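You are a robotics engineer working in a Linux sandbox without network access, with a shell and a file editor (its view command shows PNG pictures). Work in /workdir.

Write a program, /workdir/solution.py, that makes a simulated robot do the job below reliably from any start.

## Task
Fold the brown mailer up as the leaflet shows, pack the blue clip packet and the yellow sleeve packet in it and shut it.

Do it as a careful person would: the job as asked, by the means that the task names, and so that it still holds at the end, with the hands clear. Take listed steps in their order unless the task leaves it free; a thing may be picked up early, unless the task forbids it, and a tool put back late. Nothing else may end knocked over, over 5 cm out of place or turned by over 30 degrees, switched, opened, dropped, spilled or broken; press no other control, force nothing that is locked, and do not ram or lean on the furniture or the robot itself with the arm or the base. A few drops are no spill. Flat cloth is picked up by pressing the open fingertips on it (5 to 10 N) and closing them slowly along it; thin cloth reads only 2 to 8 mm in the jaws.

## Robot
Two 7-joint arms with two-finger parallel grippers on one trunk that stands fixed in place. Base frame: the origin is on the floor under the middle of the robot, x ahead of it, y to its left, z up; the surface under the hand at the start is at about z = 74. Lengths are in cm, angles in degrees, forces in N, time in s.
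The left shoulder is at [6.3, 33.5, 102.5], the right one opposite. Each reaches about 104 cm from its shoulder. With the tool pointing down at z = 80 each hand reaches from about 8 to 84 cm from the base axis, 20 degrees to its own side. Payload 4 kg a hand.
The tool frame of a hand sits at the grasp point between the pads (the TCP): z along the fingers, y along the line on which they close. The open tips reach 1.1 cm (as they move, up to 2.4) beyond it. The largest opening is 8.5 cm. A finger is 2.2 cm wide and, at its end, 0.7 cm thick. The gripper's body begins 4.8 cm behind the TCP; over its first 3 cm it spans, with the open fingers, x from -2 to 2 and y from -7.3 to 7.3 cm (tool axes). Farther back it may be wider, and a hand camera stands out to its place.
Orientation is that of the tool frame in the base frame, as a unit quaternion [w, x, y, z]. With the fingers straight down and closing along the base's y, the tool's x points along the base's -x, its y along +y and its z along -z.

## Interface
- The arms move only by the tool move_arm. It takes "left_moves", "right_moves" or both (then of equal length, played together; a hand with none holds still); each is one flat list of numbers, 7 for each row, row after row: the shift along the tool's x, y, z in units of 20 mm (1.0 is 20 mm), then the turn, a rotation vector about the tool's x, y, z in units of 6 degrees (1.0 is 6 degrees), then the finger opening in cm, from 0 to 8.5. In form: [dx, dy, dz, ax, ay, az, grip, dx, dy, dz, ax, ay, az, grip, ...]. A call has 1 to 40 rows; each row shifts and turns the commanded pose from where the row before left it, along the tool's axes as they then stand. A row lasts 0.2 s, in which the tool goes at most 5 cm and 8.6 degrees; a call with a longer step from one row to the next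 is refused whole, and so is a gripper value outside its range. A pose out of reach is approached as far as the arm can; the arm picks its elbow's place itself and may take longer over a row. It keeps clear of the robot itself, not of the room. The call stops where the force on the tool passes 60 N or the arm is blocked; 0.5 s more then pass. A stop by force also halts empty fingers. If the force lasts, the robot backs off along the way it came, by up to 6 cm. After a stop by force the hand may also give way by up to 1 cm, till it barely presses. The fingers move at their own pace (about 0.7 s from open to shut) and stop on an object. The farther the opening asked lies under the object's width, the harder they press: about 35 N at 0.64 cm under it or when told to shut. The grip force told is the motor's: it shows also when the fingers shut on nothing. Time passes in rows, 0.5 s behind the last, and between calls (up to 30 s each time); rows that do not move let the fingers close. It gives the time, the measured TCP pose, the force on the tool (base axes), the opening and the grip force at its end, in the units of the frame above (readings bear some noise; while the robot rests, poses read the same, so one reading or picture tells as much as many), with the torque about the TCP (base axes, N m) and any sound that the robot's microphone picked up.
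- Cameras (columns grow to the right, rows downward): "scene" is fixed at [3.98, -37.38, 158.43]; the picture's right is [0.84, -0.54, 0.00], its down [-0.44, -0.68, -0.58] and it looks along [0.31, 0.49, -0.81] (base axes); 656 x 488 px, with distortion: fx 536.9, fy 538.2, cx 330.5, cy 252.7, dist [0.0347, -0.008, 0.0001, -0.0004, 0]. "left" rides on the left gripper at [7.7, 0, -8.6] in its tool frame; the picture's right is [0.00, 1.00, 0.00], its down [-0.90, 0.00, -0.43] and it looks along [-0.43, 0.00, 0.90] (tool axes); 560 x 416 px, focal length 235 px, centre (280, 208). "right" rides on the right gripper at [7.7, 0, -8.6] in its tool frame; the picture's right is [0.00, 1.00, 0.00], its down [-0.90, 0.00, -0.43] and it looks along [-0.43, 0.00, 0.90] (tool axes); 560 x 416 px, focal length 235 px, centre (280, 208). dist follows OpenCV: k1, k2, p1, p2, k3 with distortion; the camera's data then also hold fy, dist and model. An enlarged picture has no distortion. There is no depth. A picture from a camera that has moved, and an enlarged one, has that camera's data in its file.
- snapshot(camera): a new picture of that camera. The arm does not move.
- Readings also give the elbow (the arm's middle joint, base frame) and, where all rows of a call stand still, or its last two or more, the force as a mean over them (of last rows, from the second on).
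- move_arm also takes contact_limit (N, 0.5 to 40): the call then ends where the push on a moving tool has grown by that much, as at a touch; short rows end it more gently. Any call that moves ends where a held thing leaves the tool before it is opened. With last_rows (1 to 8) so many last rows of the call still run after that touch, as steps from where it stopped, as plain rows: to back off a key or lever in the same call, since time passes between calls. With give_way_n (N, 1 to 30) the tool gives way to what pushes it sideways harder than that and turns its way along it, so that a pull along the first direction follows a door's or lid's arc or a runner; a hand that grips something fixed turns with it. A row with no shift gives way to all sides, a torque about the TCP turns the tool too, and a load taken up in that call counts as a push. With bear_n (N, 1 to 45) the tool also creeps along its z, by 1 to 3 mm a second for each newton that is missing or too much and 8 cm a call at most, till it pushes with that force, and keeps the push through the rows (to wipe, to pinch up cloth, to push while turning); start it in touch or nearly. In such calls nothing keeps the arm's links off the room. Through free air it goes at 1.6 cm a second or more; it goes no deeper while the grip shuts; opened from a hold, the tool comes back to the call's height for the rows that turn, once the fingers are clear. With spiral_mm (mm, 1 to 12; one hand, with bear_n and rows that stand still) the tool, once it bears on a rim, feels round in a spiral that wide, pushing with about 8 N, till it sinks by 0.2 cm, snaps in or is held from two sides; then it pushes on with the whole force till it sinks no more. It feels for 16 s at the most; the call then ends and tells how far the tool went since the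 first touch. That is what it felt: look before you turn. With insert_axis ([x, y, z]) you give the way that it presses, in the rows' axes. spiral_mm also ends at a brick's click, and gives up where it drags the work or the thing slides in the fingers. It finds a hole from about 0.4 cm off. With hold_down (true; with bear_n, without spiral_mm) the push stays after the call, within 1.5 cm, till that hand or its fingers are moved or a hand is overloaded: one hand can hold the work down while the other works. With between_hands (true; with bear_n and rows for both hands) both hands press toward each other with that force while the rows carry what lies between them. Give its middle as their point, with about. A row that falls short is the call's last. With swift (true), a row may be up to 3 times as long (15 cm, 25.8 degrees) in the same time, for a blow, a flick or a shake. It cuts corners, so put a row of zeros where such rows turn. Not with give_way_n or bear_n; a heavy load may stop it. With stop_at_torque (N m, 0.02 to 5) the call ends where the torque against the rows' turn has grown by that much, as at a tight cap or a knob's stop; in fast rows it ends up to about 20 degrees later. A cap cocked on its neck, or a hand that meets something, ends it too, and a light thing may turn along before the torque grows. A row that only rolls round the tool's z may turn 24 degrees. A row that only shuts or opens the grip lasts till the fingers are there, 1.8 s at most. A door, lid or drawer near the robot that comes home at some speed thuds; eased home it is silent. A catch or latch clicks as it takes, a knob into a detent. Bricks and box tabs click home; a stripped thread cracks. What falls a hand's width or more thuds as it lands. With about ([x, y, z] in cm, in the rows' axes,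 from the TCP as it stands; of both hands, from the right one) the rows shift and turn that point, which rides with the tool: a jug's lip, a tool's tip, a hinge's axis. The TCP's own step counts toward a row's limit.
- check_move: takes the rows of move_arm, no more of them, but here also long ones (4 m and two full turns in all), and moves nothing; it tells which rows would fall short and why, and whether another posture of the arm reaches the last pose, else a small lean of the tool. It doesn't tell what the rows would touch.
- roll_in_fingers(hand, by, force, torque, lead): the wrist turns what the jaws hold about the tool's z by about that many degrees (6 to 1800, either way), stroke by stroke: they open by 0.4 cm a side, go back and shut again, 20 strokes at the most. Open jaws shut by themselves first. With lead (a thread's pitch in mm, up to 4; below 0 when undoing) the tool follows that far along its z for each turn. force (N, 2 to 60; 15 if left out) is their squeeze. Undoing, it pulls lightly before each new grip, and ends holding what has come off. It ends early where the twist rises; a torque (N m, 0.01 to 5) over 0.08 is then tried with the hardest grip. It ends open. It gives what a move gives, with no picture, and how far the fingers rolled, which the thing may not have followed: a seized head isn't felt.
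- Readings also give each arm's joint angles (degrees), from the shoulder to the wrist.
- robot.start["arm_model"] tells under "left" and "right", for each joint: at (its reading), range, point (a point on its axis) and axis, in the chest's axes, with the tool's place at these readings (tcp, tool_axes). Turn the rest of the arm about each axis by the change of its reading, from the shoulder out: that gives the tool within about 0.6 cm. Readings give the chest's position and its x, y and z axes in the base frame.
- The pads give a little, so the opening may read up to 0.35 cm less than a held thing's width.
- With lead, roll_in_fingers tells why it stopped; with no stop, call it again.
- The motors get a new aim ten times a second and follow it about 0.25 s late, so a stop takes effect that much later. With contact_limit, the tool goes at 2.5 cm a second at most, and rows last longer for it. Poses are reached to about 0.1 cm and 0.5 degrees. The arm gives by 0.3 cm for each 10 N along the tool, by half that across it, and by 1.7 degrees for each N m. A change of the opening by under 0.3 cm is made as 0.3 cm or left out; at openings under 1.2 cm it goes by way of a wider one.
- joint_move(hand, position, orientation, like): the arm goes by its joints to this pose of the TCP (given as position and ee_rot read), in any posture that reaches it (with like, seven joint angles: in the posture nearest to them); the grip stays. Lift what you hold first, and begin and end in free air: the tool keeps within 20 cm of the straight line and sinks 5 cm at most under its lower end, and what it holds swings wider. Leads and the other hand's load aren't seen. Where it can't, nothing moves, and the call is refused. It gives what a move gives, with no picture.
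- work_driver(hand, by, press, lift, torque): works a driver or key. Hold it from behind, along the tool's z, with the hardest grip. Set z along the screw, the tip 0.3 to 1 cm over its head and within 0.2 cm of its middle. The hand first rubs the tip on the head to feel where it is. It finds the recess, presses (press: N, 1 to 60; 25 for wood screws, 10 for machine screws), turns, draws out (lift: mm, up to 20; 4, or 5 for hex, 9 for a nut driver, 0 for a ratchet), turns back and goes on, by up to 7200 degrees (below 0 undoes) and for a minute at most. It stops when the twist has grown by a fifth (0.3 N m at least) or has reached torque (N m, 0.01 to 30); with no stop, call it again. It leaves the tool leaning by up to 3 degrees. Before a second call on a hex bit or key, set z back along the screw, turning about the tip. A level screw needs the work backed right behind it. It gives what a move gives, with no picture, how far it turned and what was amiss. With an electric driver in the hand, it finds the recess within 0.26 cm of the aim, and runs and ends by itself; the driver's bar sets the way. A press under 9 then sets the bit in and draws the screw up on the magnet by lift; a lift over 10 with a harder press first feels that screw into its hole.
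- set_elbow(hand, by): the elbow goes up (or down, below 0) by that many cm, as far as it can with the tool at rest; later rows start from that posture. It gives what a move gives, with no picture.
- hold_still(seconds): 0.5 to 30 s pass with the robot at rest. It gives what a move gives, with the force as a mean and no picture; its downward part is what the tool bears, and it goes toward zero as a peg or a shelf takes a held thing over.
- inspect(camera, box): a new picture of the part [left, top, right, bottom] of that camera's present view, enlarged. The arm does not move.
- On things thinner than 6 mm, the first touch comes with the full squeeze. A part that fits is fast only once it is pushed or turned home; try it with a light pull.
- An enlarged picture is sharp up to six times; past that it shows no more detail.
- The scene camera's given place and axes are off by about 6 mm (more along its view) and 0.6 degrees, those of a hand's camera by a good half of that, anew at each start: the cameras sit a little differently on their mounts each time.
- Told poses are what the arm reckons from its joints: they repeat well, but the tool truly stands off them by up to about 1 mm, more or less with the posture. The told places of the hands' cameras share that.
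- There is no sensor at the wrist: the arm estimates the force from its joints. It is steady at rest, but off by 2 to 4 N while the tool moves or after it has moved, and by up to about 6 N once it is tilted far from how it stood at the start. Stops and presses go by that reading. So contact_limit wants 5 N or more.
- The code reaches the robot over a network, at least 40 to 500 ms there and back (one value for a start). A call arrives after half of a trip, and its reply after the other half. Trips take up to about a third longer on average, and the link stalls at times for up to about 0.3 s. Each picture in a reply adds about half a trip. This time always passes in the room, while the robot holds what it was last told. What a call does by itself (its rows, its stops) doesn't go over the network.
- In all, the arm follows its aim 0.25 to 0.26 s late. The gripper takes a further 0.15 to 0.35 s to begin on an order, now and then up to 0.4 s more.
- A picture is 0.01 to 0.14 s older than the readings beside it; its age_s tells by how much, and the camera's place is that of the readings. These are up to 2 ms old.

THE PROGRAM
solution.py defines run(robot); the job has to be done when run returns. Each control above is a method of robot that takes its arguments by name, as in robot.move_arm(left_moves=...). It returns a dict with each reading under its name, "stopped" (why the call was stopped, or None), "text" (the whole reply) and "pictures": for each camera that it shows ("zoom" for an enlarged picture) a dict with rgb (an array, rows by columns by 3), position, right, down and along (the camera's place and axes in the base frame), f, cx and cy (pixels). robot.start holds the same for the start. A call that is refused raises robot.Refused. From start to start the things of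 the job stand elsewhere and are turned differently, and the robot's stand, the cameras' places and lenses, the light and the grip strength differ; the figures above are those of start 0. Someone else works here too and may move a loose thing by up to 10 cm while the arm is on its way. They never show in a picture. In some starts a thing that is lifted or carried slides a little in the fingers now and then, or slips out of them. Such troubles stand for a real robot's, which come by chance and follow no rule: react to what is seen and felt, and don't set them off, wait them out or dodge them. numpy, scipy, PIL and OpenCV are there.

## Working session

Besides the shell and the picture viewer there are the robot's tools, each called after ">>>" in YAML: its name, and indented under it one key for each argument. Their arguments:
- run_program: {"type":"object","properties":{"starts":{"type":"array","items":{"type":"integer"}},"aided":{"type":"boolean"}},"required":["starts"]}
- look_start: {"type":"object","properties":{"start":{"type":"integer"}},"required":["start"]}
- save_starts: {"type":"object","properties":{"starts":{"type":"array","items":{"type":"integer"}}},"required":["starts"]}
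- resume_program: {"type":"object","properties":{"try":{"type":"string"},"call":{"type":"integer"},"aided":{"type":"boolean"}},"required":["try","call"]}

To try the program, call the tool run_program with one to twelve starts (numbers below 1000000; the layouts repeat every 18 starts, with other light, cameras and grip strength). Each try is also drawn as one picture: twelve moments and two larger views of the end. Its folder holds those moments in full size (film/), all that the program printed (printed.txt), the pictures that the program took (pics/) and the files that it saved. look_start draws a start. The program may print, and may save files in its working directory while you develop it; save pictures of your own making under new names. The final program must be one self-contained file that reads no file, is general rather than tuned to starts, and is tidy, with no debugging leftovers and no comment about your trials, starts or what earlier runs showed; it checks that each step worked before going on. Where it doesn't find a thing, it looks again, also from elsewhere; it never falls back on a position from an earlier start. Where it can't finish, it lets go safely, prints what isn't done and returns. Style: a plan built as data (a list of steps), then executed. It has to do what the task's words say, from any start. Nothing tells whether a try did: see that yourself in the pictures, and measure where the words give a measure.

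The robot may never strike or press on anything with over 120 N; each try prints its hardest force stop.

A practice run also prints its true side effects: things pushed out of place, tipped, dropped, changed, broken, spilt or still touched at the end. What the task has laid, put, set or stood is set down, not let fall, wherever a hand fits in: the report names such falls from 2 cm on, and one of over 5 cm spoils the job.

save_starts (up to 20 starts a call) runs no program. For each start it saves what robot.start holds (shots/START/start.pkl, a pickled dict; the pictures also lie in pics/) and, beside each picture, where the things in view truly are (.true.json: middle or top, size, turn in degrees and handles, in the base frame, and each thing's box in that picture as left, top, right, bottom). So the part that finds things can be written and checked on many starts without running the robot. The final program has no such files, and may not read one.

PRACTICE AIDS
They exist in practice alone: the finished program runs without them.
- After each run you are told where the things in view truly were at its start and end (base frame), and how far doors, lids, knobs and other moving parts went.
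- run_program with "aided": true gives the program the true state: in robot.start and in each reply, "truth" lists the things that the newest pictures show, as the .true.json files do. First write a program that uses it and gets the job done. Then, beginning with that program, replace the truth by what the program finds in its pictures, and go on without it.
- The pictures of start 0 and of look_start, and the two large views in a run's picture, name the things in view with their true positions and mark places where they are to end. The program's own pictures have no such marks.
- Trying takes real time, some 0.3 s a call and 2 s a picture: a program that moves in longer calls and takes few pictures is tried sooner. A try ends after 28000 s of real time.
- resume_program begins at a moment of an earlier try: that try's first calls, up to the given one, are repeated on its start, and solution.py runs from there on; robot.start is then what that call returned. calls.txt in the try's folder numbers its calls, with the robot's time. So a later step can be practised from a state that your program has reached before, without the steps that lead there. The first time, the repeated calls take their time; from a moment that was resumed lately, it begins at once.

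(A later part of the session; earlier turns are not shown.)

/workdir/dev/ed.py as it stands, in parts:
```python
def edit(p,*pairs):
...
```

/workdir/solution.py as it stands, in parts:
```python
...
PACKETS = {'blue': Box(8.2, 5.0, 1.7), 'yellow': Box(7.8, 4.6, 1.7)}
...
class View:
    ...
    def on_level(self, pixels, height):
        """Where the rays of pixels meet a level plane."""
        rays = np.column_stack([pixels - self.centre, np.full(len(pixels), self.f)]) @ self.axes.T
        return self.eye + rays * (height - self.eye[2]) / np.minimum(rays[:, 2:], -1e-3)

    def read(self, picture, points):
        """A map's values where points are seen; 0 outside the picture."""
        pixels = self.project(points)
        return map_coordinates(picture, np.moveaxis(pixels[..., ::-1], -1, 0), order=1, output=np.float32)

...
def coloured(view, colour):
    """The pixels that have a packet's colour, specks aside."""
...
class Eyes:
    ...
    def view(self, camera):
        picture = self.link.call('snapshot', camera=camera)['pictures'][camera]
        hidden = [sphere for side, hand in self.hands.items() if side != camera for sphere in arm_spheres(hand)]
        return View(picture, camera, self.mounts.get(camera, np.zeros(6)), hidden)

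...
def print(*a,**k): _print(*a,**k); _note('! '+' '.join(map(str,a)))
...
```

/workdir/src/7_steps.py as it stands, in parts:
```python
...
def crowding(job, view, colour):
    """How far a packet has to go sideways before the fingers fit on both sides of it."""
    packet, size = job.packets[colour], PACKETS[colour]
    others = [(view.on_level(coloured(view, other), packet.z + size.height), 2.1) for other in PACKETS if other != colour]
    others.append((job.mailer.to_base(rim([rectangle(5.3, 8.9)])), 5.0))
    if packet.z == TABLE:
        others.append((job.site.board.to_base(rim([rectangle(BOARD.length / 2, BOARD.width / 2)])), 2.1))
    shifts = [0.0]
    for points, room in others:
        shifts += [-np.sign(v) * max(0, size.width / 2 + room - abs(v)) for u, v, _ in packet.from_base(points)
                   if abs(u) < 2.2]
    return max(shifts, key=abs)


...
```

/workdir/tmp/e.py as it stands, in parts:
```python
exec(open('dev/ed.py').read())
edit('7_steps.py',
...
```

```bash
cd /workdir; cp -r src tmp/src_074; sed -n 1,60p src/1_geometry.py; cat src/4a_views.py src/4b_fit.py
```

```text
"""Folds a flat mailer blank into a box, packs the two packets in it and shuts it.

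Lengths are in cm, angles in degrees, forces in N. Work on the mailer is laid out in its own frame:
the origin is on the table under the middle of its base, u points to the lid, v to the left, z up.
"""
import re
from collections import namedtuple
from functools import cached_property, partial

import cv2
import numpy as np
from scipy.ndimage import map_coordinates
from scipy.optimize import least_squares
from scipy.spatial.distance import cdist
from scipy.spatial.transform import Rotation

X, Y, Z = np.eye(3)
TABLE = 74.0
SIDES = {'left': 1, 'right': -1}


class Mishap(Exception):
    """A step cannot go on as it was planned."""


# ---------------------------------------------------------------------------------------------------
# Geometry

def cos(angle):
    return np.cos(np.radians(angle))


def sin(angle):
    return np.sin(np.radians(angle))


def unit(vector):
    return np.asarray(vector, float) / np.linalg.norm(vector)


def wrapped(angle, period=360):
    return (angle + period / 2) % period - period / 2


def rot(axis, angle):
    """The matrix of a turn about a unit axis."""
    x, y, z = axis
    cross = np.array([[0, -z, y], [z, 0, -x], [-y, x, 0]])
    return np.eye(3) + sin(angle) * cross + (1 - cos(angle)) * cross @ cross


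def turn_between(first, second):
    """The rotation vector that takes one set of axes to another, in the axes of the first."""
    return np.degrees(Rotation.from_matrix(first.T @ second).as_rotvec())


def blend(first, second, share):
    return first @ Rotation.from_rotvec(np.radians(turn_between(first, second)) * share).as_matrix()




# ---------------------------------------------------------------------------------------------------
# Pictures

FINGERS_IN_PICTURE = np.array([(280, 230), (280, 135), (210, 95), (160, 95), (112, 28), (62, 28), (62, 72), (88, 137),
                               (75, 150)])


def arm_spheres(hand):
    """Spheres in the base frame that cover a hand and its forearm."""
    pose = hand.measured()
    spheres = [((0, side * y, z), radius) for side in (-1, 1) for y, z, radius in (
        (pose.grip / 2 + 0.4, -1, 1.7), (pose.grip / 2 + 0.8, -3, 2), (pose.grip / 2 + 1.5, -5.5, 2.6), (4.5, -9, 3.6))]
    spheres += [((0, 0, -12), 5.5), ((7.7, 0, -12), 3.5), ((5, 0, -18), 6), ((-7, 0, -14), 4)]
    spheres += [((0, 0, z), 5.5) for z in range(-17, -34, -4)]
    return ([(pose.tip + pose.axes @ centre, radius) for centre, radius in spheres]
            + [(centre, 7) for centre in np.linspace(pose.wrist, hand.reading('elbow'), 9)])


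class View:
    """A picture with its camera.

    Things are told apart by two colour ratios, which shadows hardly change. Both are counted from the table's.
    """

    def __init__(self, picture, camera, mount=np.zeros(6), hidden=()):
        self.camera, self.f, self.centre = camera, picture['f'], np.array([picture['cx'], picture['cy']]) - 0.5
        self.told = np.array(picture['position']), np.column_stack([picture[a] for a in ('right', 'down', 'along')])
        self.remount(mount)
        rgb = picture['rgb']
        if 'dist' in picture:
            lens = np.array([[self.f, 0, picture['cx']], [0, picture['fy'], picture['cy']], [0, 0, 1]])
            plain = np.array([[self.f, 0, picture['cx']], [0, self.f, picture['cy']], [0, 0, 1]])
            rgb = cv2.undistort(rgb, lens, np.array(picture['dist']), None, plain)
        self.clear = np.ones(rgb.shape[:2], np.uint8)
        if camera in SIDES:
            fingers = np.vstack([FINGERS_IN_PICTURE, FINGERS_IN_PICTURE[::-1] * [-1, 1]]) + self.centre
            cv2.fillPoly(self.clear, [fingers.astype(np.int32)], 0)
        for centre, radius in hidden:
            if (centre - self.eye) @ self.axes[:, 2] > radius + 1:
                around = np.array([lean(azimuth, tilt) for azimuth in range(0, 360, 30) for tilt in range(15, 180, 30)])
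                self.disregard(centre + radius * around)
        red, green, blue = cv2.split(np.log(cv2.GaussianBlur(rgb.astype(np.float32), (0, 0), 0.6) + 4))
        table = np.mgrid[20:80:2, -36:44:2, TABLE:TABLE + 1].reshape(3, -1).T
        table = table[(self.read(self.clear, table) > 0) & (self.read(green, table) > np.log(50))]
        warmth, greenness = red - blue, 2 * green - red - blue
        tints = self.read(warmth, table)
        levels = np.arange(-0.5, 0.25, 0.01)
        tint = levels[np.argmax([np.sum(abs(tints - level) < 0.03) for level in levels])]
        self.light, self.warmth = green, warmth - tint
        self.greenness = greenness - np.median([0, *self.read(greenness, table[abs(tints - tint) < 0.03])])
        self.brown = np.clip(self.warmth / 0.5, 0, 1) * np.clip((0.4 - abs(self.greenness - 0.1)) / 0.15, 0, 1)

    def remount(self, mount):
        """Corrects the told place of the camera by a shift and a turn in its own axes."""
        eye, axes = self.told
        self.eye, self.axes = eye + axes @ mount[:3], axes @ Rotation.from_rotvec(np.radians(mount[3:])).as_matrix()

    def disregard(self, points):
        cv2.fillPoly(self.clear, [cv2.convexHull(np.round(self.project(points)).astype(np.int32))], 0)

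    def project(self, points):
        seen = (points - self.eye) @ self.axes
        pixels = self.centre + self.f * seen[..., :2] / np.maximum(seen[..., 2:], 0.1)
        return np.clip(pixels, -3000, 3000)

    def on_level(self, pixels, height):
        """Where the rays of pixels meet a level plane."""
        rays = np.column_stack([pixels - self.centre, np.full(len(pixels), self.f)]) @ self.axes.T
        return self.eye + rays * (height - self.eye[2]) / np.minimum(rays[:, 2:], -1e-3)

    def read(self, picture, points):
        """A map's values where points are seen; 0 outside the picture."""
        pixels = self.project(points)
        return map_coordinates(picture, np.moveaxis(pixels[..., ::-1], -1, 0), order=1, output=np.float32)

    @cached_property
    def votes(self):
        """For each pixel: +1 for card, -1 for anything else, 0 where it is hidden."""
        return np.clip(5 * self.brown - 3.3, -1, 1) * self.clear


def best_frame(views, maps, points, weights, around, reach, turn):
    """The frame, within a reach and a turn of another, whose weighted points gather the most from the maps."""
    for cell in (2.0, 0.7, 0.25):
        steps = np.arange(-round(reach / cell), round(reach / cell) + 1) * cell
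        shifts = np.array([(x, y, 0) for x in steps for y in steps])
        found = []
        for yaw in around.yaw + np.arange(-round(turn / cell / 4), round(turn / cell / 4) + 1) * cell * 4:
            placed = Frame(around.x, around.y, yaw, around.z).to_base(points) + shifts[:, None]
            total = sum(view.read(values, placed) @ weights / len(points) for view, values in zip(views, maps))
            found.append((total.max(), *shifts[total.argmax(), :2], yaw))
        total, x, y, yaw = max(found)
        around, reach, turn = Frame(around.x + x, around.y + y, wrapped(yaw), around.z), cell, cell * 4
    return around, total


# ---------------------------------------------------------------------------------------------------
# Fitting the mailer to pictures

def rim_samples(spacing=0.7):
    """Points along all outlines of the flat blank: place, direction of the edge, way out of the panel, panel."""
    samples = []
    for index, panel in enumerate(PANELS.values()):
        corners = np.array([(u, v, CARD / 2) for u, v in panel.outline])
        sense = np.sign(cv2.contourArea(corners[:, :2].astype(np.float32), True))
        for first, second in zip(corners, np.roll(corners, -1, 0)):
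            count = max(1, round(np.linalg.norm(second - first) / spacing))
            stride = (second - first) / count
            samples += [(first + stride * (i + 0.5), stride, sense * np.cross(stride, Z), index) for i in range(count)]
    return map(np.array, zip(*samples))


def panel_chart():
    """Which panel each square mm of the flat blank belongs to."""
    chart = np.full((600, 600), 255, np.uint8)
    for index, panel in enumerate(PANELS.values()):
        cv2.fillPoly(chart, [np.round(np.array(panel.outline) * 10 + 300).astype(np.int32)], index)
    return chart


def hangs_on(name, crease):
    return name == crease or name != 'base' and hangs_on(PANELS[name].parent, crease)


RIM_POINTS, RIM_STRIDES, RIM_OUTWARD, RIM_PANELS = rim_samples()
CHART = panel_chart()
MOVED_BY = {crease: np.array([hangs_on(name, crease) for name in PANELS]) for crease in CREASES}
NARROW = [f'{side} top' for side in SIDES]
Edges = namedtuple('Edges', 'points across pixel length panels outline')


class Shape:
    """The panels of a mailer in the base frame."""

    def __init__(self, mailer):
        axes, shifts = zip(*folded(mailer.angles).values())
        self.axes, self.shifts = mailer.axes @ np.array(axes), mailer.to_base(shifts)

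    def turned(self, vectors, panels):
        return (self.axes[panels] @ vectors[..., None])[..., 0]

    def placed(self, points, panels):
        return self.turned(points, panels) + self.shifts[panels]

    def first_hits(self, eye, rays):
        """The first panel along each ray, and how far away it is."""
        origins = (eye - self.shifts)[:, None] @ self.axes
        rays = rays @ self.axes
        reach = (CARD / 2 - origins[..., 2]) / (rays[..., 2] + 1e-9)
        u, v = (np.clip((origins[..., i] + reach * rays[..., i]) * 10 + 300.5, 0, 599).astype(int) for i in (0, 1))
        reach[(CHART[v, u] != np.arange(len(PANELS))[:, None]) | (reach < 0)] = np.inf
        return reach.argmin(0), reach.min(0)

    def silhouette(self, view):
        mask = np.zeros_like(view.clear)
        for index, panel in enumerate(PANELS.values()):
            pixels = view.project(self.placed(np.array([(u, v, CARD / 2) for u, v in panel.outline]), index))
            cv2.fillPoly(mask, [np.round(pixels * 8).astype(np.int32)], 1, shift=3)
        return mask

    def edges(self, view):
        """The edges that a view should show: the outline, and steps and folds within it."""
        points, normals = self.placed(RIM_POINTS, RIM_PANELS), self.axes[RIM_PANELS, :, 2]
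        distance = np.linalg.norm(points - view.eye, axis=1)
        rays, pixel = (points - view.eye) / distance[:, None], distance / view.f
        across = np.cross(rays, self.turned(RIM_STRIDES, RIM_PANELS))
        length = np.linalg.norm(across, axis=1) + 1e-9
        across *= (np.sign(dots(across, self.turned(RIM_OUTWARD, RIM_PANELS))) / length)[:, None]
        corners = points + normals * np.sign(dots(across, normals))[:, None] * CARD / 2
        beside, beyond = self.first_hits(view.eye, (corners + across * 0.25 - view.eye) / distance[:, None])
        before = self.first_hits(view.eye, (points - across * 0.05 - view.eye) / distance[:, None])[1]
        outline = np.isinf(beyond)
        marked = (beyond > distance + 1.5) | (abs(dots(normals, self.axes[beside, :, 2])) < cos(35))
        seen = marked & (np.minimum(before, beyond) > distance - 0.8) & (view.read(view.clear, corners) > 0.99)
        return Edges(*(values[seen] for values in (corners, across, pixel, length / pixel, RIM_PANELS, outline)))


def dots(first, second):
    return np.einsum('...i,...i', first, second)


def edge_signs(view, edges, reach):
    """How much the picture looks like each edge at whole pixels across it, from -reach to reach."""
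    offsets = np.arange(-reach - 1, reach + 2)[:, None]
    points = edges.points[:, None] + offsets * (edges.across * edges.pixel[:, None])[:, None]
    brown, warmth, light = (values[:, :-2] - values[:, 2:] for values in
                            (view.read(values, points) for values in (view.brown, view.warmth, view.light)))
    clear = view.read(view.clear, points) > 0.99
    signs = np.where(edges.outline[:, None], brown / 0.4, np.hypot(warmth / 0.15, light / 0.4))
    return signs * (clear[:, :-2] & clear[:, 2:])


def overlap(view, edges, blur=2.5):
    """How many edges the view shows on top of each other at each of their points."""
    pixels = view.project(edges.points)
    nearness = np.exp(-0.5 * cdist(pixels, pixels, 'sqeuclidean') / blur ** 2)
    return np.maximum(1, nearness @ edges.length / (blur * np.sqrt(2 * np.pi)))


def agreement(views, mailer):
    """A score of how well a mailer explains the views, and the share of its outline that they confirm."""
    shape, score, confirmed, whole = Shape(mailer), 0, 0, 1e-9
    for view in views:
        edges = shape.edges(view)
        support = np.clip(edge_signs(view, edges, 1).max(1), 0, 1)
        score += 0.15 * view.votes[shape.silhouette(view) > 0].sum()
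        score += edges.length / overlap(view, edges) @ (support - 0.4)
        confirmed += edges.length @ (edges.outline * support)
        whole += edges.length @ edges.outline
    return score, confirmed / whole


def refine(views, start, leeway, mounts=None, reaches=(12, 8, 5, 3, 3, 2)):
    """Pulls a mailer's edges onto those in the views.

    `leeway` gives the creases that may change, and by about how much. `mounts` are fitted too if given.
    """
    mailer, cameras = start.copy(), list(mounts or ())
    spread = np.array([3, 3, 8, *leeway.values(), *[0.35, 0.35, 0.35, 0.4, 0.4, 0.4] * len(cameras)])
    for reach in reaches:
        shape, rows, misses, weights = Shape(mailer), [], [], []
        for view in views:
            edges = shape.edges(view)
            signs = edge_signs(view, edges, reach + 1)
            nearness = np.exp(-0.5 * (np.arange(-reach, reach + 1) / reach) ** 2)
            peaks = (signs[:, 1:-1] >= signs[:, :-2]) & (signs[:, 1:-1] >= signs[:, 2:])
            best = (peaks * np.clip(signs[:, 1:-1], 0, 1.3) * nearness).argmax(1)
            low, top, high = np.take_along_axis(signs, best[:, None] + [0, 1, 2], 1).T
            misses.append(best - reach + np.clip((high - low) / (4 * top - 2 * low - 2 * high + 1e-6), -0.5, 0.5))
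            weights.append(edges.length / 10 * np.clip(top - 0.3, 0, 0.7) * np.where(edges.outline, 1, 0.3))

            def turning(axis, centre):
                return np.radians(dots(np.cross(axis, edges.points - centre), edges.across))

            columns = [edges.across[:, 0], edges.across[:, 1], turning(Z, mailer.origin)]
            for crease in leeway:
                index, panel = list(PANELS).index(crease), PANELS[crease]
                hinge = shape.placed(np.array([*panel.hinge, CARD / 2]), index)
                columns.append(turning(shape.turned(panel.axis, index), hinge) * MOVED_BY[crease][edges.panels])
            for camera in cameras:
                moves = [*(edges.across @ view.axes).T, *(turning(axis, view.eye) for axis in view.axes.T)]
                columns += [-move * (camera == view.camera) for move in moves]
            rows.append(np.column_stack(columns) / edges.pixel[:, None])
        rows, misses, weights = np.vstack(rows), np.concatenate(misses), np.concatenate(weights)
        drift = np.concatenate([[mailer.x - start.x, mailer.y - start.y, mailer.yaw - start.yaw],
                                [mailer.angles[crease] - start.angles[crease] for crease in leeway],
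                                *(mounts[camera] for camera in cameras)])
        step = np.zeros(len(spread))
        for tolerance in (reach, reach / 2, reach / 3, reach / 3):
            trust = weights / (1 + ((misses - rows @ step) / tolerance) ** 2) ** 2
            step = np.linalg.solve(rows.T * trust @ rows + np.diag(spread ** -2.0),
                                   rows.T * trust @ misses - drift / spread ** 2)
        mailer.x, mailer.y, mailer.yaw = step[:3] + [mailer.x, mailer.y, mailer.yaw]
        for crease, change in zip(leeway, step[3:]):
            mailer.angles[crease] += change
        for camera, change in zip(cameras, step[3 + len(leeway):].reshape(-1, 6)):
            mounts[camera] = mounts[camera] + change
        for view in views if mounts else ():
            view.remount(mounts[view.camera])
    return mailer


def leeway_of(mailer, doubted=()):
    """Creases in doubt may be anywhere, folded ones give a little, and flat panels stay on the table."""
    return {crease: 20 if crease in doubted and crease not in NARROW else 5 for crease, angle in mailer.angles.items()
            if crease in doubted or abs(angle) > 3}


def swept(views, mailer, creases):
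    """Tries each crease at all angles, and moves it if the views clearly favour another one."""
    for crease in [crease for crease in CREASES if crease in creases and crease not in NARROW]:
        now = mailer.angles[crease]
        low = -70 if crease == 'lid' or 'ear' in crease else 0
        high = 125 if 'ear' in crease or 'wing' in crease else 100
        trials = [mailer.copy({crease: float(angle)}) for angle in range(low, high + 1, 5) if abs(angle - now) > 7]
        score, best = max(((agreement(views, trial)[0], trial) for trial in trials), key=lambda pair: pair[0])
        if score > agreement(views, mailer)[0] + 8:
            mailer = best
    return mailer


def fitted(views, guess, doubted):
    mailer = refine(views, guess, leeway_of(guess))
    for _ in range(3):
        before = refine(views, mailer, leeway_of(mailer, doubted), reaches=(6, 4, 3, 2))
        mailer = swept(views, before, doubted)
        if mailer is before:
            break
    return mailer


def located(views, guess, reach, turn):
    """Looks for a mailer of known folds anywhere within a reach and a turn."""
    v, u = np.mgrid[80:520:17, 180:570:17].reshape(2, -1)
    on = CHART[v, u] < len(PANELS)
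    points = Shape(Mailer(angles=guess.angles)).placed((np.column_stack([u, v, 300 + 0 * u]) - 300)[on] / 10,
                                                       CHART[v, u][on]) - TABLE * Z
    frame, _ = best_frame(views, [view.votes for view in views], points, np.ones(len(points)), guess, reach, turn)
    return Mailer(frame.x, frame.y, frame.yaw, guess.angles)
```

```bash
cd /workdir; cat src/4c_eyes.py src/5_place.py; ./build.py final; awk 'length>120{print FILENAME": "FNR": "length}' src/*; python3 -m pyflakes solution.py 2>&1 | head
```

```text
# ---------------------------------------------------------------------------------------------------
# Fitting the packets and their board to pictures

COMPASS = np.array([(cos(angle), sin(angle)) for angle in range(0, 360, 15)])


def corners(box):
    return np.array([(u, v, z) for z in (0, box.height) for u, v in rectangle(box.length / 2, box.width / 2)])


def coloured(view, colour):
    """The pixels that have a packet's colour, specks aside."""
    mask = (view.warmth < -0.28 if colour == 'blue'
            else (view.warmth > 0.4) & (view.greenness > 0.17 + 0.25 * view.warmth))
    _, patches, sizes, _ = cv2.connectedComponentsWithStats(mask.astype(np.uint8) * view.clear, connectivity=4)
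    areas = np.append(0, sizes[1:, cv2.CC_STAT_AREA])
    return np.argwhere(areas[patches] > max(4, 0.03 * areas.max()))[:, ::-1]


def fit_corners(view, pixels, placed, guesses):
    """Fits the outline of a box to coloured pixels. Glare may take pixels away, but none may lie outside."""
    extremes = pixels[(pixels @ COMPASS.T).argmax(0)]
    free = map_coordinates(view.clear, (extremes + 3 * COMPASS).T[::-1], order=0) > 0

    def misses(numbers):
        excess = (view.project(placed(numbers)) @ COMPASS.T).max(0) - dots(extremes, COMPASS) - 0.5
        return np.where(excess > 0, free * np.log1p(abs(excess)), excess)

    best = min((least_squares(misses, guess) for guess in guesses), key=lambda fit: fit.cost)
    return best.x, np.sqrt(2 * best.cost / len(COMPASS)) if free.mean() > 0.6 else np.inf


def packet_in(view, colour, support):
    """Where a packet lies, if the view shows it. `support` gives the height of what is under a place."""
    pixels = coloured(view, colour)
    places = view.on_level(pixels, TABLE + 2.5)
    on_table = (abs(places[:, 0] - 48) < 38) & (abs(places[:, 1]) < 52)
    middle = np.median(places[on_table], axis=0) if on_table.any() else np.full(3, np.inf)
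    pixels = pixels[np.linalg.norm(places - middle, axis=1) < 9.5]
    if len(pixels) < 40:
        return None
    level, guesses = support(middle), [(*middle[:2], yaw) for yaw in (0, 45, 90, 135)]
    numbers, _ = fit_corners(view, pixels, lambda at: Frame(*at, level).to_base(corners(PACKETS[colour])), guesses)
    return Frame(*numbers, level)


def slide_of(view, colour, place, axes):
    """How far a held packet has slid along and up from its place in the fingers, and how far it has tipped."""
    pixels = coloured(view, colour)
    pixels = pixels[np.linalg.norm(view.on_level(pixels, place[2] + 1.7) - place, axis=1) < 8]
    if len(pixels) < 400:
        return None

    def placed(numbers):
        along, up, tipped = numbers
        return place + (corners(PACKETS[colour]) @ rot(Y, tipped).T + [along, 0, up]) @ axes.T

    numbers, misfit = fit_corners(view, pixels, placed, [np.zeros(3)])
    return numbers if misfit < 4 else None


def board_in(view, near, mailer):
    """The board is a patch of its own size that differs from the table all round it."""
    differs = np.clip((abs(view.warmth) - 0.15) / 0.1, -1, 1) * view.clear * (1 - Shape(mailer).silhouette(view))
    grid = np.mgrid[-9.5:10:1.0, -13:14:1.0, BOARD.height:BOARD.height + 1].reshape(3, -1).T
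    inside = np.all(abs(grid[:, :2]) < [BOARD.length / 2 + 0.1, BOARD.width / 2 + 0.1], axis=1)
    board, share = best_frame([view], [differs], grid, np.where(inside, 1, -1), Frame(near.x, near.y), 14, 90)
    return board if share > 0.55 else None


# ---------------------------------------------------------------------------------------------------
# The cameras

class Eyes:
    """Takes pictures and keeps the mailer up to date with them."""

    def __init__(self, link, hands, mailer, site):
        self.link, self.hands, self.mailer, self.site = link, hands, mailer, site
        self.mounts = {side: np.zeros(6) for side in SIDES}
        self.views = []

    def view(self, camera):
        picture = self.link.call('snapshot', camera=camera)['pictures'][camera]
        hidden = [sphere for side, hand in self.hands.items() if side != camera for sphere in arm_spheres(hand)]
        return View(picture, camera, self.mounts.get(camera, np.zeros(6)), hidden)

    def view_of_mailer(self, camera):
        view = self.view(camera)
        if self.site.board:
            view.disregard(self.site.board.to_base(corners(BOARD._replace(length=17, width=24, height=2.5))))
        return view

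    def adopt(self, mailer):
        self.mailer.put_at(mailer)
        self.mailer.angles.update(mailer.angles)

    def search(self, cameras):
        """Looks for the mailer all over the table. Tells whether it was found."""
        views = [self.view_of_mailer(camera) for camera in cameras]
        mailer = refine(views, located(views, Mailer(45, 14, 0, self.mailer.angles), 28, 180), {})
        found = agreement(views, mailer)[1] > 0.6
        if found:
            self.mailer.put_at(mailer)
        return found

    def check(self, camera):
        """Tells whether one camera shows the mailer about where it is taken to be, and corrects its place."""
        views = [self.view_of_mailer(camera)]
        mailer = refine(views, self.mailer, leeway_of(self.mailer))
        there = (agreement(views, mailer)[1] > 0.7 and mailer.distance(self.mailer) < 2.5
                 and abs(mailer.yaw - self.mailer.yaw) < 8)
        if there:
            self.adopt(mailer)
        return there

    def track(self, expected):
        """Fits the mailer to both hands' pictures. Its creases may have reached the expected angles or not."""
        views = self.views = [self.view_of_mailer(side) for side in SIDES]
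        angles = self.mailer.angles
        guesses = [self.mailer.copy({crease: angles[crease] + share * (angle - angles[crease])
                                     for crease, angle in expected.items()})
                   for share in ((1, 0.5, 0) if expected else (0,))]

        def best_of(mailers):
            return max(((*agreement(views, mailer), mailer) for mailer in mailers), key=lambda fit: fit[0])[1:]

        share, mailer = best_of(fitted(views, guess, expected) for guess in guesses)
        if share < 0.82:
            moved = [fitted(views, located(views, guess, 14, 45), expected) for guess in guesses]
            share, mailer = best_of([mailer, *moved])
        if share < 0.88:
            share, mailer = best_of([refine(views, mailer, leeway_of(mailer, expected), dict(self.mounts))])
        if share < 0.82:
            share, mailer = best_of([mailer, fitted(views, mailer, CREASES)])
        if share > 0.7:
            self.adopt(mailer)
        return share > 0.7

    def calibrate(self, earlier=()):
        """Fits the flat blank to both hands' pictures, and with it how the cameras sit on their mounts.

        Earlier views add to the fit. Up to two of them are left out if they disagree with the rest.
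        """
        self.views, mounts = [self.view_of_mailer(side) for side in SIDES], dict(self.mounts)
        mailer, earlier = located(self.views, self.mailer, 14, 45), list(earlier)
        for _ in range(3):
            mailer = refine(self.views + earlier, mailer, {}, mounts, reaches=(12, 8, 5, 3, 3, 2, 2, 2))
            shares = [agreement([view], mailer)[1] for view in earlier + self.views]
            if min(shares) > 0.85:
                self.mounts = mounts
                self.adopt(mailer)
                return True
            if earlier:
                del earlier[np.argmin(shares[:len(earlier)])]
        return False

    def in_tray(self, colour):
        """Where the last pictures show a packet's colour through the opening of the tray; None if they hardly do."""
        area, places = 0, []
        for view in self.views:
            pixels = coloured(view, colour)
            passing = view.on_level(pixels, TABLE + 6)
            inside = np.all(abs(self.mailer.from_base(passing)[:, :2]) < [5.2, 8.2], axis=1)
            area += np.sum((np.linalg.norm(passing[inside] - view.eye, axis=1) / view.f) ** 2)
            places.append(self.mailer.from_base(view.on_level(pixels[inside], TABLE + CARD + PACKETS[colour].height)))
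        return np.vstack(places) if area > 4 else None


# ---------------------------------------------------------------------------------------------------
# Where on the table to work

Room = namedtuple('Room', 'footprint depth wrists later', defaults=((),))


def rim(outlines):
    """Points along closed outlines, a few cm apart."""
    points = []
    for outline in outlines:
        for first, second in zip(outline, outline[1:] + outline[:1]):
            count = int(np.hypot(*np.subtract(second, first)) / 2.5) + 1
            points += list(np.linspace(first, second, count, endpoint=False))
    return np.column_stack([points, np.zeros(len(points))])


def rectangle(u, v):
    return [(u, v), (-u, v), (-u, -v), (u, -v)]


def on_both_sides(wrists):
    return {side: np.array(wrists) * [1, sign, 1] for side, sign in SIDES.items()}


NEAREST_WORK = 21.5
FLAT = rim([panel.outline for panel in PANELS.values()])

# For each stage: the table that it covers, its extent along u, the far places of the wrists, and the later
# stages that the same place should suit if it can.
ROOM_FOR_LID = Room(rim([rectangle(7, 12)]), (-8.0, 18.0), {
    'left': np.array([(13, 40, 18), (0, 18, 38)]),
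    'right': np.array([(13, -40, 18), (0, -2, 48), (0, 0, 42)])})
ROOM_FOR_SIDES = Room(rim([rectangle(5.3, 24)]), (-8.0, 17.0), on_both_sides(
    [(-13.5, 39, 19), (13.5, 39, 19), (0, 8, 40), (0, 42, 28)]), [ROOM_FOR_LID])
ROOM_FOR_BACK = Room(rim([rectangle(5.3, 21.5)]), (-8.0, 21.0), {
    'left': np.array([(26, 41, 20), (24, 32, 24), (19, 14, 35)]),
    'right': np.array([(-10, 0, 33)])}, [ROOM_FOR_SIDES, ROOM_FOR_LID])
ROOM_FOR_FRONT = Room(FLAT, (-11.0, 26.3), {
    'left': np.array([(6, 0, 33), (16, 0, 32)]),
    'right': np.array([(-10, 0, 33), (-24, 0, 32), (-12, 0, 42)])})


class Site:
    """The free table: the strip between its edge and the leaflet that the flat blank took up, less the board."""

    def __init__(self):
        self.near, self.far = np.inf, -np.inf
        self.board = None

    def include(self, blank):
        x = blank.to_base(FLAT)[:, 0]
        self.near, self.far = min(self.near, x.min()), max(self.far, x.max())

    def gap_to_board(self, points):
        beyond = np.abs(self.board.from_base(points)[:, :2]) - [BOARD.length / 2, BOARD.width / 2]
        return (np.linalg.norm(np.maximum(beyond, 0), axis=1) + np.minimum(beyond.max(1), 0)).min()

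    def hindrance(self, room, frame, margin=0.0):
        """By how many cm in all the room falls short if the mailer lies at this place."""
        front, back = frame.to_base([(u, 0, 0) for u in room.depth])[:, 0]
        total = 3 * max(0, 0.5 + margin - self.gap_to_board(frame.to_base(room.footprint)))
        total += 2 * max(0, self.near + margin / 4 - front) + 2 * max(0, back - self.far + margin / 4)
        total += 6 * max(0, NEAREST_WORK + margin / 3 - front)
        for side, wrists in room.wrists.items():
            wrists = frame.to_base(wrists)
            total += strain(side, wrists, margin).max() + max(0, wrists[:, 0].max() + margin - self.far - 2)
        return total

    def best_place(self, room, now):
        def cost(frame):
            return (self.hindrance(room, frame, margin=2.0) + 0.02 * frame.distance(now) + 0.03 * abs(frame.yaw - 6)
                    + 0.2 * sum(self.hindrance(later, frame, margin=1.0) for later in room.later))

        places = [Frame(x, y, yaw) for x in np.arange(max(self.near, NEAREST_WORK) + 8, self.far - 14, 1.0)
                  for y in np.arange(6, 32, 2.0) for yaw in range(-6, 27, 4)]
        return min(places, key=cost)

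    def suits(self, room, now):
        here = self.hindrance(room, now)
        return here < 0.5 or here < self.hindrance(room, self.best_place(room, now)) + 1.5

    def route(self, room, now, goal):
        """Places on the way to the goal, bowed to the left as far as it takes to pass the board."""
        shares = np.linspace(0, 1, 9)[1:]
        ends = min(self.gap_to_board(frame.to_base(room.footprint)) for frame in (now, goal))
        for bow in range(8):
            route = [now.toward(goal, share) for share in shares]
            for frame, share in zip(route, shares):
                frame.y += bow * sin(180 * share)
            if min(self.gap_to_board(frame.to_base(room.footprint)) for frame in route) > min(ends, 1) - 0.3:
                break
        return route
src/7_steps.py: 374: 122
python3.13: No module named pyflakes
```

```bash
cd /workdir; cat > tmp/e1.py <<'EOF'
exec(open('dev/ed.py').read())
edit('7_steps.py',
('''    others = [(view.on_level(coloured(view, other), packet.z + size.height), 2.1) for other in PACKETS if other != colour]
''','''    others = [(view.on_level(coloured(view, other), packet.z + size.height), 2.1)
              for other in PACKETS if other != colour]
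'''))
EOF
python3 tmp/e1.py; ./build.py final; cat > dev/unused.py <<'EOF'
import ast,re,collections
s=open('solution.py').read(); t=ast.parse(s)
loads=collections.Counter()
for n in ast.walk(t):
    if isinstance(n,ast.Name) and isinstance(n.ctx,ast.Load): loads[n.id]+=1
    if isinstance(n,ast.Attribute) and isinstance(n.ctx,ast.Load): loads[n.attr]+=1
for n in ast.walk(t):
    if isinstance(n,(ast.FunctionDef,ast.ClassDef)) and not loads[n.name] and not n.name.startswith('__'): print('unused def',n.name)
    if isinstance(n,ast.Name) and isinstance(n.ctx,ast.Store) and not loads[n.id] and n.id!='_': print('unused name',n.id,n.lineno)
    if isinstance(n,(ast.Import,ast.ImportFrom)):
        for a in n.names:
            if not loads[a.asname or a.name]: print('unused import',a.name)
    if isinstance(n,ast.FunctionDef):
        l={m.id for m in ast.walk(n) if isinstance(m,ast.Name) and isinstance(m.ctx,ast.Load)}
        st={m.id for m in ast.walk(n) if isinstance(m,ast.Name) and isinstance(m.ctx,ast.Store)}|{a.arg for a in n.args.args}
        for v in st-l-{'_','self'}: print('unused local',n.name,v)
print('long',[i+1 for i,l in enumerate(s.split('\n')) if len(l)>120], 'lines',s.count('\n'))
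EOF
python3 dev/unused.py; ./build.py
```

```text
unused def run
long [] lines 1847
```

>>> run_program:
  starts: [91,94,95,96,99,102,104,105,106,97,92,107]
  aided: true

```text
start 91: the program ran to its end; ended at 716 s after 342 calls; force stops 0; side effects: none; picture: runs/075_start91/film.png
truly, at the start (base frame, cm): brown mailer middle [39.3, 21.2, 74.1], turned -100.0 degrees; blue clip packet middle [48.3, -18.6, 76.2], turned 65.0 degrees; brown mailer inside top [39.7, 21.1, 74.3], turned -100.0 degrees; yellow sleeve packet middle [56.5, -22.4, 76.2], turned 65.0 degrees; brown mailer back wall middle [47.3, 19.7, 74.1], turned to -0.0 degrees (shut 90.0, open 0.0); brown mailer left back ear middle [49.0, 30.3, 74.1], turned to 0.0 degrees (shut 90.0, open 0.0); brown mailer left lid wing middle [56.8, 28.0, 74.1], turned to 0.0 degrees (shut 90.0, open 0.0); brown mailer lid middle [55.1, 18.3, 74.1], turned to -0.0 degrees (shut 90.0, open 0.0); spares work board middle [53.3, -20.9, 74.7], turned 65.0 degrees; brown mailer left outer wall middle [41.4, 32.8, 74.1], turned to -0.0 degrees (shut 90.0, open 0.0); brown mailer left wall top middle [42.0, 36.0, 74.1], turned to -0.0 degrees (shut 90.0, open 0.0); brown mailer left inner wall middle [42.5, 39.2, 74.1], turned to -0.0 degrees (shut 90.0, open 0.0); brown mailer right back ear middle [45.2, 9.2, 74.1], turned to 0.0 degrees (shut 90.0, open 0.0); brown mailer tuck flap middle [62.5, 17.0, 74.1], turned to -0.0 degrees (shut 90.0, open 0.0); brown mailer right lid wing middle [53.4, 8.6, 74.1], turned to 0.0 degrees (shut 90.0, open 0.0); brown mailer left front ear middle [33.4, 33.1, 74.1], turned to -0.0 degrees (shut 90.0, open 0.0)
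truly, at the end (base frame, cm): brown mailer left wall top middle [43.7, 26.6, 80.0], turned to 93.9 degrees (shut 90.0, open 0.0); brown mailer right wall top middle [45.7, 9.7, 80.0], turned to 91.2 degrees (shut 90.0, open 0.0); brown mailer left outer wall middle [43.6, 27.0, 77.1], turned to 89.6 degrees (shut 90.0, open 0.0); brown mailer left lid wing middle [44.0, 25.4, 77.7], turned to 102.0 degrees (shut 90.0, open 0.0); brown mailer left inner wall middle [43.7, 26.2, 77.1], turned to 85.4 degrees (shut 90.0, open 0.0); brown mailer right lid wing middle [45.6, 10.8, 77.7], turned to 98.3 degrees (shut 90.0, open 0.0); brown mailer right outer wall middle [45.7, 9.4, 77.1], turned to 89.5 degrees (shut 90.0, open 0.0); brown mailer right inner wall middle [45.6, 10.1, 77.2], turned to 88.1 degrees (shut 90.0, open 0.0); brown mailer lid middle [44.7, 18.2, 79.8], turned to 91.5 degrees (shut 90.0, open 0.0); brown mailer front wall middle [39.5, 17.6, 77.1], turned to 89.3 degrees (shut 90.0, open 0.0); brown mailer tuck flap middle [39.8, 17.6, 77.0], turned to 88.1 degrees (shut 90.0, open 0.0); brown mailer back wall middle [49.7, 18.8, 77.1], turned to 91.0 degrees (shut 90.0, open 0.0); spares work board middle [53.3, -20.9, 74.7], turned 65.0 degrees; mailer leaflet middle [80.6, 16.5, 87.3], turned -81.0 degrees
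truly, parts that move: brown mailer back wall turns from 90 (shut) to 0 (open) degrees: -0 at the start, -0 to 161 on the way, 91 at the end; brown mailer left back ear turns from 90 (shut) to 0 (open) degrees: 0 at the start, -77.9 to 168.1 on the way, 89.8 at the end; brown mailer left lid wing turns from 90 (shut) to 0 (open) degrees: 0 at the start, 0 to 172 on the way, 102 at the end; brown mailer lid turns from 90 (shut) to 0 (open) degrees: -0 at the start, -76.8 to 91.5 on the way, 91.5 at the end; brown mailer left outer wall turns from 90 (shut) to 0 (open) degrees: -0 at the start, -0 to 90.5 on the way, 89.6 at the end; brown mailer left wall top turns from 90 (shut) to 0 (open) degrees: -0 at the start, -0 to 98.8 on the way, 93.9 at the end; brown mailer left inner wall turns from 90 (shut) to 0 (open) degrees: -0 at the start, -0.1 to 104 on the way, 85.4 at the end; brown mailer right back ear turns from 90 (shut) to 0 (open) degrees: 0 at the start, -77.9 to 161.7 on the way, 89.5 at the end
The mailer is folded, packed and shut.

start 94: the program ran to its end; ended at 764 s after 331 calls; force stops 0; side effects: none; picture: runs/075_start94/film.png
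truly, at the start (base frame, cm): brown mailer middle [40.6, 23.0, 74.1], turned -54.0 degrees; blue clip packet middle [48.3, -16.5, 76.2], turned 6.0 degrees; brown mailer inside top [40.9, 23.3, 74.3], turned -54.0 degrees; yellow sleeve packet middle [49.2, -25.4, 76.2], turned 6.0 degrees; spares work board middle [48.9, -21.9, 74.7], turned 6.0 degrees; brown mailer lid middle [53.5, 32.5, 74.1], turned to -0.0 degrees (shut 90.0, open 0.0); brown mailer back wall middle [47.1, 27.8, 74.1], turned to -0.0 degrees (shut 90.0, open 0.0); brown mailer right lid wing middle [59.3, 24.5, 74.1], turned to 0.0 degrees (shut 90.0, open 0.0); brown mailer right back ear middle [53.3, 19.0, 74.1], turned to 0.0 degrees (shut 90.0, open 0.0); brown mailer tuck flap middle [59.6, 37.0, 74.1], turned to -0.0 degrees (shut 90.0, open 0.0); brown mailer left lid wing middle [47.7, 40.4, 74.1], turned to 0.0 degrees (shut 90.0, open 0.0); brown mailer left back ear middle [40.6, 36.4, 74.1], turned to 0.0 degrees (shut 90.0, open 0.0); brown mailer right outer wall middle [47.5, 13.5, 74.1], turned to -0.0 degrees (shut 90.0, open 0.0); brown mailer right wall top middle [49.5, 10.8, 74.1], turned to -0.0 degrees (shut 90.0, open 0.0); brown mailer left outer wall middle [33.6, 32.5, 74.1], turned to -0.0 degrees (shut 90.0, open 0.0); brown mailer right inner wall middle [51.3, 8.3, 74.1], turned to -0.0 degrees (shut 90.0, open 0.0)
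truly, at the end (base frame, cm): brown mailer left wall top middle [40.9, 31.4, 80.0], turned to 94.3 degrees (shut 90.0, open 0.0); brown mailer right wall top middle [42.9, 14.5, 80.0], turned to 91.9 degrees (shut 90.0, open 0.0); brown mailer left lid wing middle [41.2, 30.4, 77.7], turned to 96.9 degrees (shut 90.0, open 0.0); brown mailer left outer wall middle [40.9, 31.8, 77.1], turned to 89.6 degrees (shut 90.0, open 0.0); brown mailer left inner wall middle [40.9, 31.1, 77.1], turned to 85.0 degrees (shut 90.0, open 0.0); brown mailer right lid wing middle [42.9, 15.7, 77.7], turned to 99.9 degrees (shut 90.0, open 0.0); brown mailer right outer wall middle [43.0, 14.2, 77.1], turned to 89.5 degrees (shut 90.0, open 0.0); brown mailer right inner wall middle [42.9, 14.9, 77.2], turned to 87.4 degrees (shut 90.0, open 0.0); brown mailer lid middle [42.0, 23.0, 79.8], turned to 91.5 degrees (shut 90.0, open 0.0); brown mailer front wall middle [36.8, 22.4, 77.1], turned to 89.3 degrees (shut 90.0, open 0.0); brown mailer tuck flap middle [37.1, 22.4, 77.0], turned to 88.1 degrees (shut 90.0, open 0.0); brown mailer back wall middle [47.0, 23.6, 77.1], turned to 91.1 degrees (shut 90.0, open 0.0); spares work board middle [48.9, -21.9, 74.7], turned 6.0 degrees; mailer leaflet middle [81.2, 13.6, 87.3], turned -93.0 degrees
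truly, parts that move: brown mailer lid turns from 90 (shut) to 0 (open) degrees: -0 at the start, -77.7 to 91.5 on the way, 91.5 at the end; brown mailer back wall turns from 90 (shut) to 0 (open) degrees: -0 at the start, -0 to 160.6 on the way, 91.1 at the end; brown mailer right lid wing turns from 90 (shut) to 0 (open) degrees: 0 at the start, 0 to 168.5 on the way, 99.9 at the end; brown mailer right back ear turns from 90 (shut) to 0 (open) degrees: 0 at the start, -76.5 to 160.4 on the way, 89.5 at the end; brown mailer tuck flap turns from 90 (shut) to 0 (open) degrees: -0 at the start, -0 to 116 on the way, 88.1 at the end; brown mailer left lid wing turns from 90 (shut) to 0 (open) degrees: 0 at the start, 0 to 166.4 on the way, 96.9 at the end; brown mailer left back ear turns from 90 (shut) to 0 (open) degrees: 0 at the start, -76.5 to 160.4 on the way, 89.6 at the end; brown mailer right outer wall turns from 90 (shut) to 0 (open) degrees: -0 at the start, -0 to 90.5 on the way, 89.5 at the end
The mailer is folded, packed and shut.

start 95: the program ran to its end; ended at 712 s after 331 calls; force stops 0; side effects: none; picture: runs/075_start95/film.png
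truly, at the start (base frame, cm): brown mailer middle [38.3, 6.7, 74.1], turned -61.0 degrees; blue clip packet middle [43.0, -26.8, 76.2], turned 32.0 degrees; brown mailer inside top [38.7, 6.9, 74.3], turned -61.0 degrees; yellow sleeve packet middle [47.8, -34.4, 76.2], turned 32.0 degrees; spares work board middle [46.0, -31.5, 74.7], turned 32.0 degrees; brown mailer back wall middle [45.4, 10.7, 74.1], turned to -0.0 degrees (shut 90.0, open 0.0); brown mailer lid middle [52.3, 14.6, 74.1], turned to -0.0 degrees (shut 90.0, open 0.0); brown mailer left back ear middle [40.0, 20.0, 74.1], turned to 0.0 degrees (shut 90.0, open 0.0); brown mailer left lid wing middle [47.5, 23.2, 74.1], turned to 0.0 degrees (shut 90.0, open 0.0); brown mailer right back ear middle [50.5, 1.3, 74.1], turned to 0.0 degrees (shut 90.0, open 0.0); brown mailer left outer wall middle [32.6, 17.0, 74.1], turned to -0.0 degrees (shut 90.0, open 0.0); brown mailer right lid wing middle [57.2, 6.0, 74.1], turned to 0.0 degrees (shut 90.0, open 0.0); brown mailer right inner wall middle [47.3, -9.2, 74.1], turned to -0.0 degrees (shut 90.0, open 0.0); brown mailer left wall top middle [30.9, 19.9, 74.1], turned to -0.0 degrees (shut 90.0, open 0.0); brown mailer right outer wall middle [44.1, -3.6, 74.1], turned to -0.0 degrees (shut 90.0, open 0.0); brown mailer tuck flap middle [58.9, 18.3, 74.1], turned to -0.0 degrees (shut 90.0, open 0.0)
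truly, at the end (base frame, cm): brown mailer left wall top middle [43.0, 26.6, 80.0], turned to 94.1 degrees (shut 90.0, open 0.0); brown mailer right wall top middle [45.4, 9.7, 80.0], turned to 91.2 degrees (shut 90.0, open 0.0); brown mailer left outer wall middle [42.9, 26.9, 77.1], turned to 89.6 degrees (shut 90.0, open 0.0); brown mailer left lid wing middle [43.3, 25.4, 77.7], turned to 100.1 degrees (shut 90.0, open 0.0); brown mailer left inner wall middle [43.0, 26.2, 77.1], turned to 85.2 degrees (shut 90.0, open 0.0); brown mailer right outer wall middle [45.5, 9.4, 77.1], turned to 89.5 degrees (shut 90.0, open 0.0); brown mailer right lid wing middle [45.4, 11.0, 77.7], turned to 102.0 degrees (shut 90.0, open 0.0); brown mailer right inner wall middle [45.4, 10.1, 77.2], turned to 88.1 degrees (shut 90.0, open 0.0); brown mailer lid middle [44.2, 18.2, 79.8], turned to 91.4 degrees (shut 90.0, open 0.0); brown mailer front wall middle [39.1, 17.4, 77.1], turned to 89.2 degrees (shut 90.0, open 0.0); brown mailer tuck flap middle [39.4, 17.5, 77.0], turned to 88.1 degrees (shut 90.0, open 0.0); brown mailer back wall middle [49.2, 18.9, 77.1], turned to 91.1 degrees (shut 90.0, open 0.0); mailer leaflet middle [82.5, 9.0, 87.3], turned -99.0 degrees; spares work board middle [46.0, -31.5, 74.7], turned 32.0 degrees; orange work t-shirt middle [65.4, 60.8, 78.0], its own corners (two of the hem, then the upper outer ends) [[65.7, 72.6, 74.7], [66.5, 59.0, 74.1], [54.7, 70.7, 74.5], [72.0, 68.7, 74.1]], the middle of its top edge [63.4, 47.9, 75.0], 13% lying open
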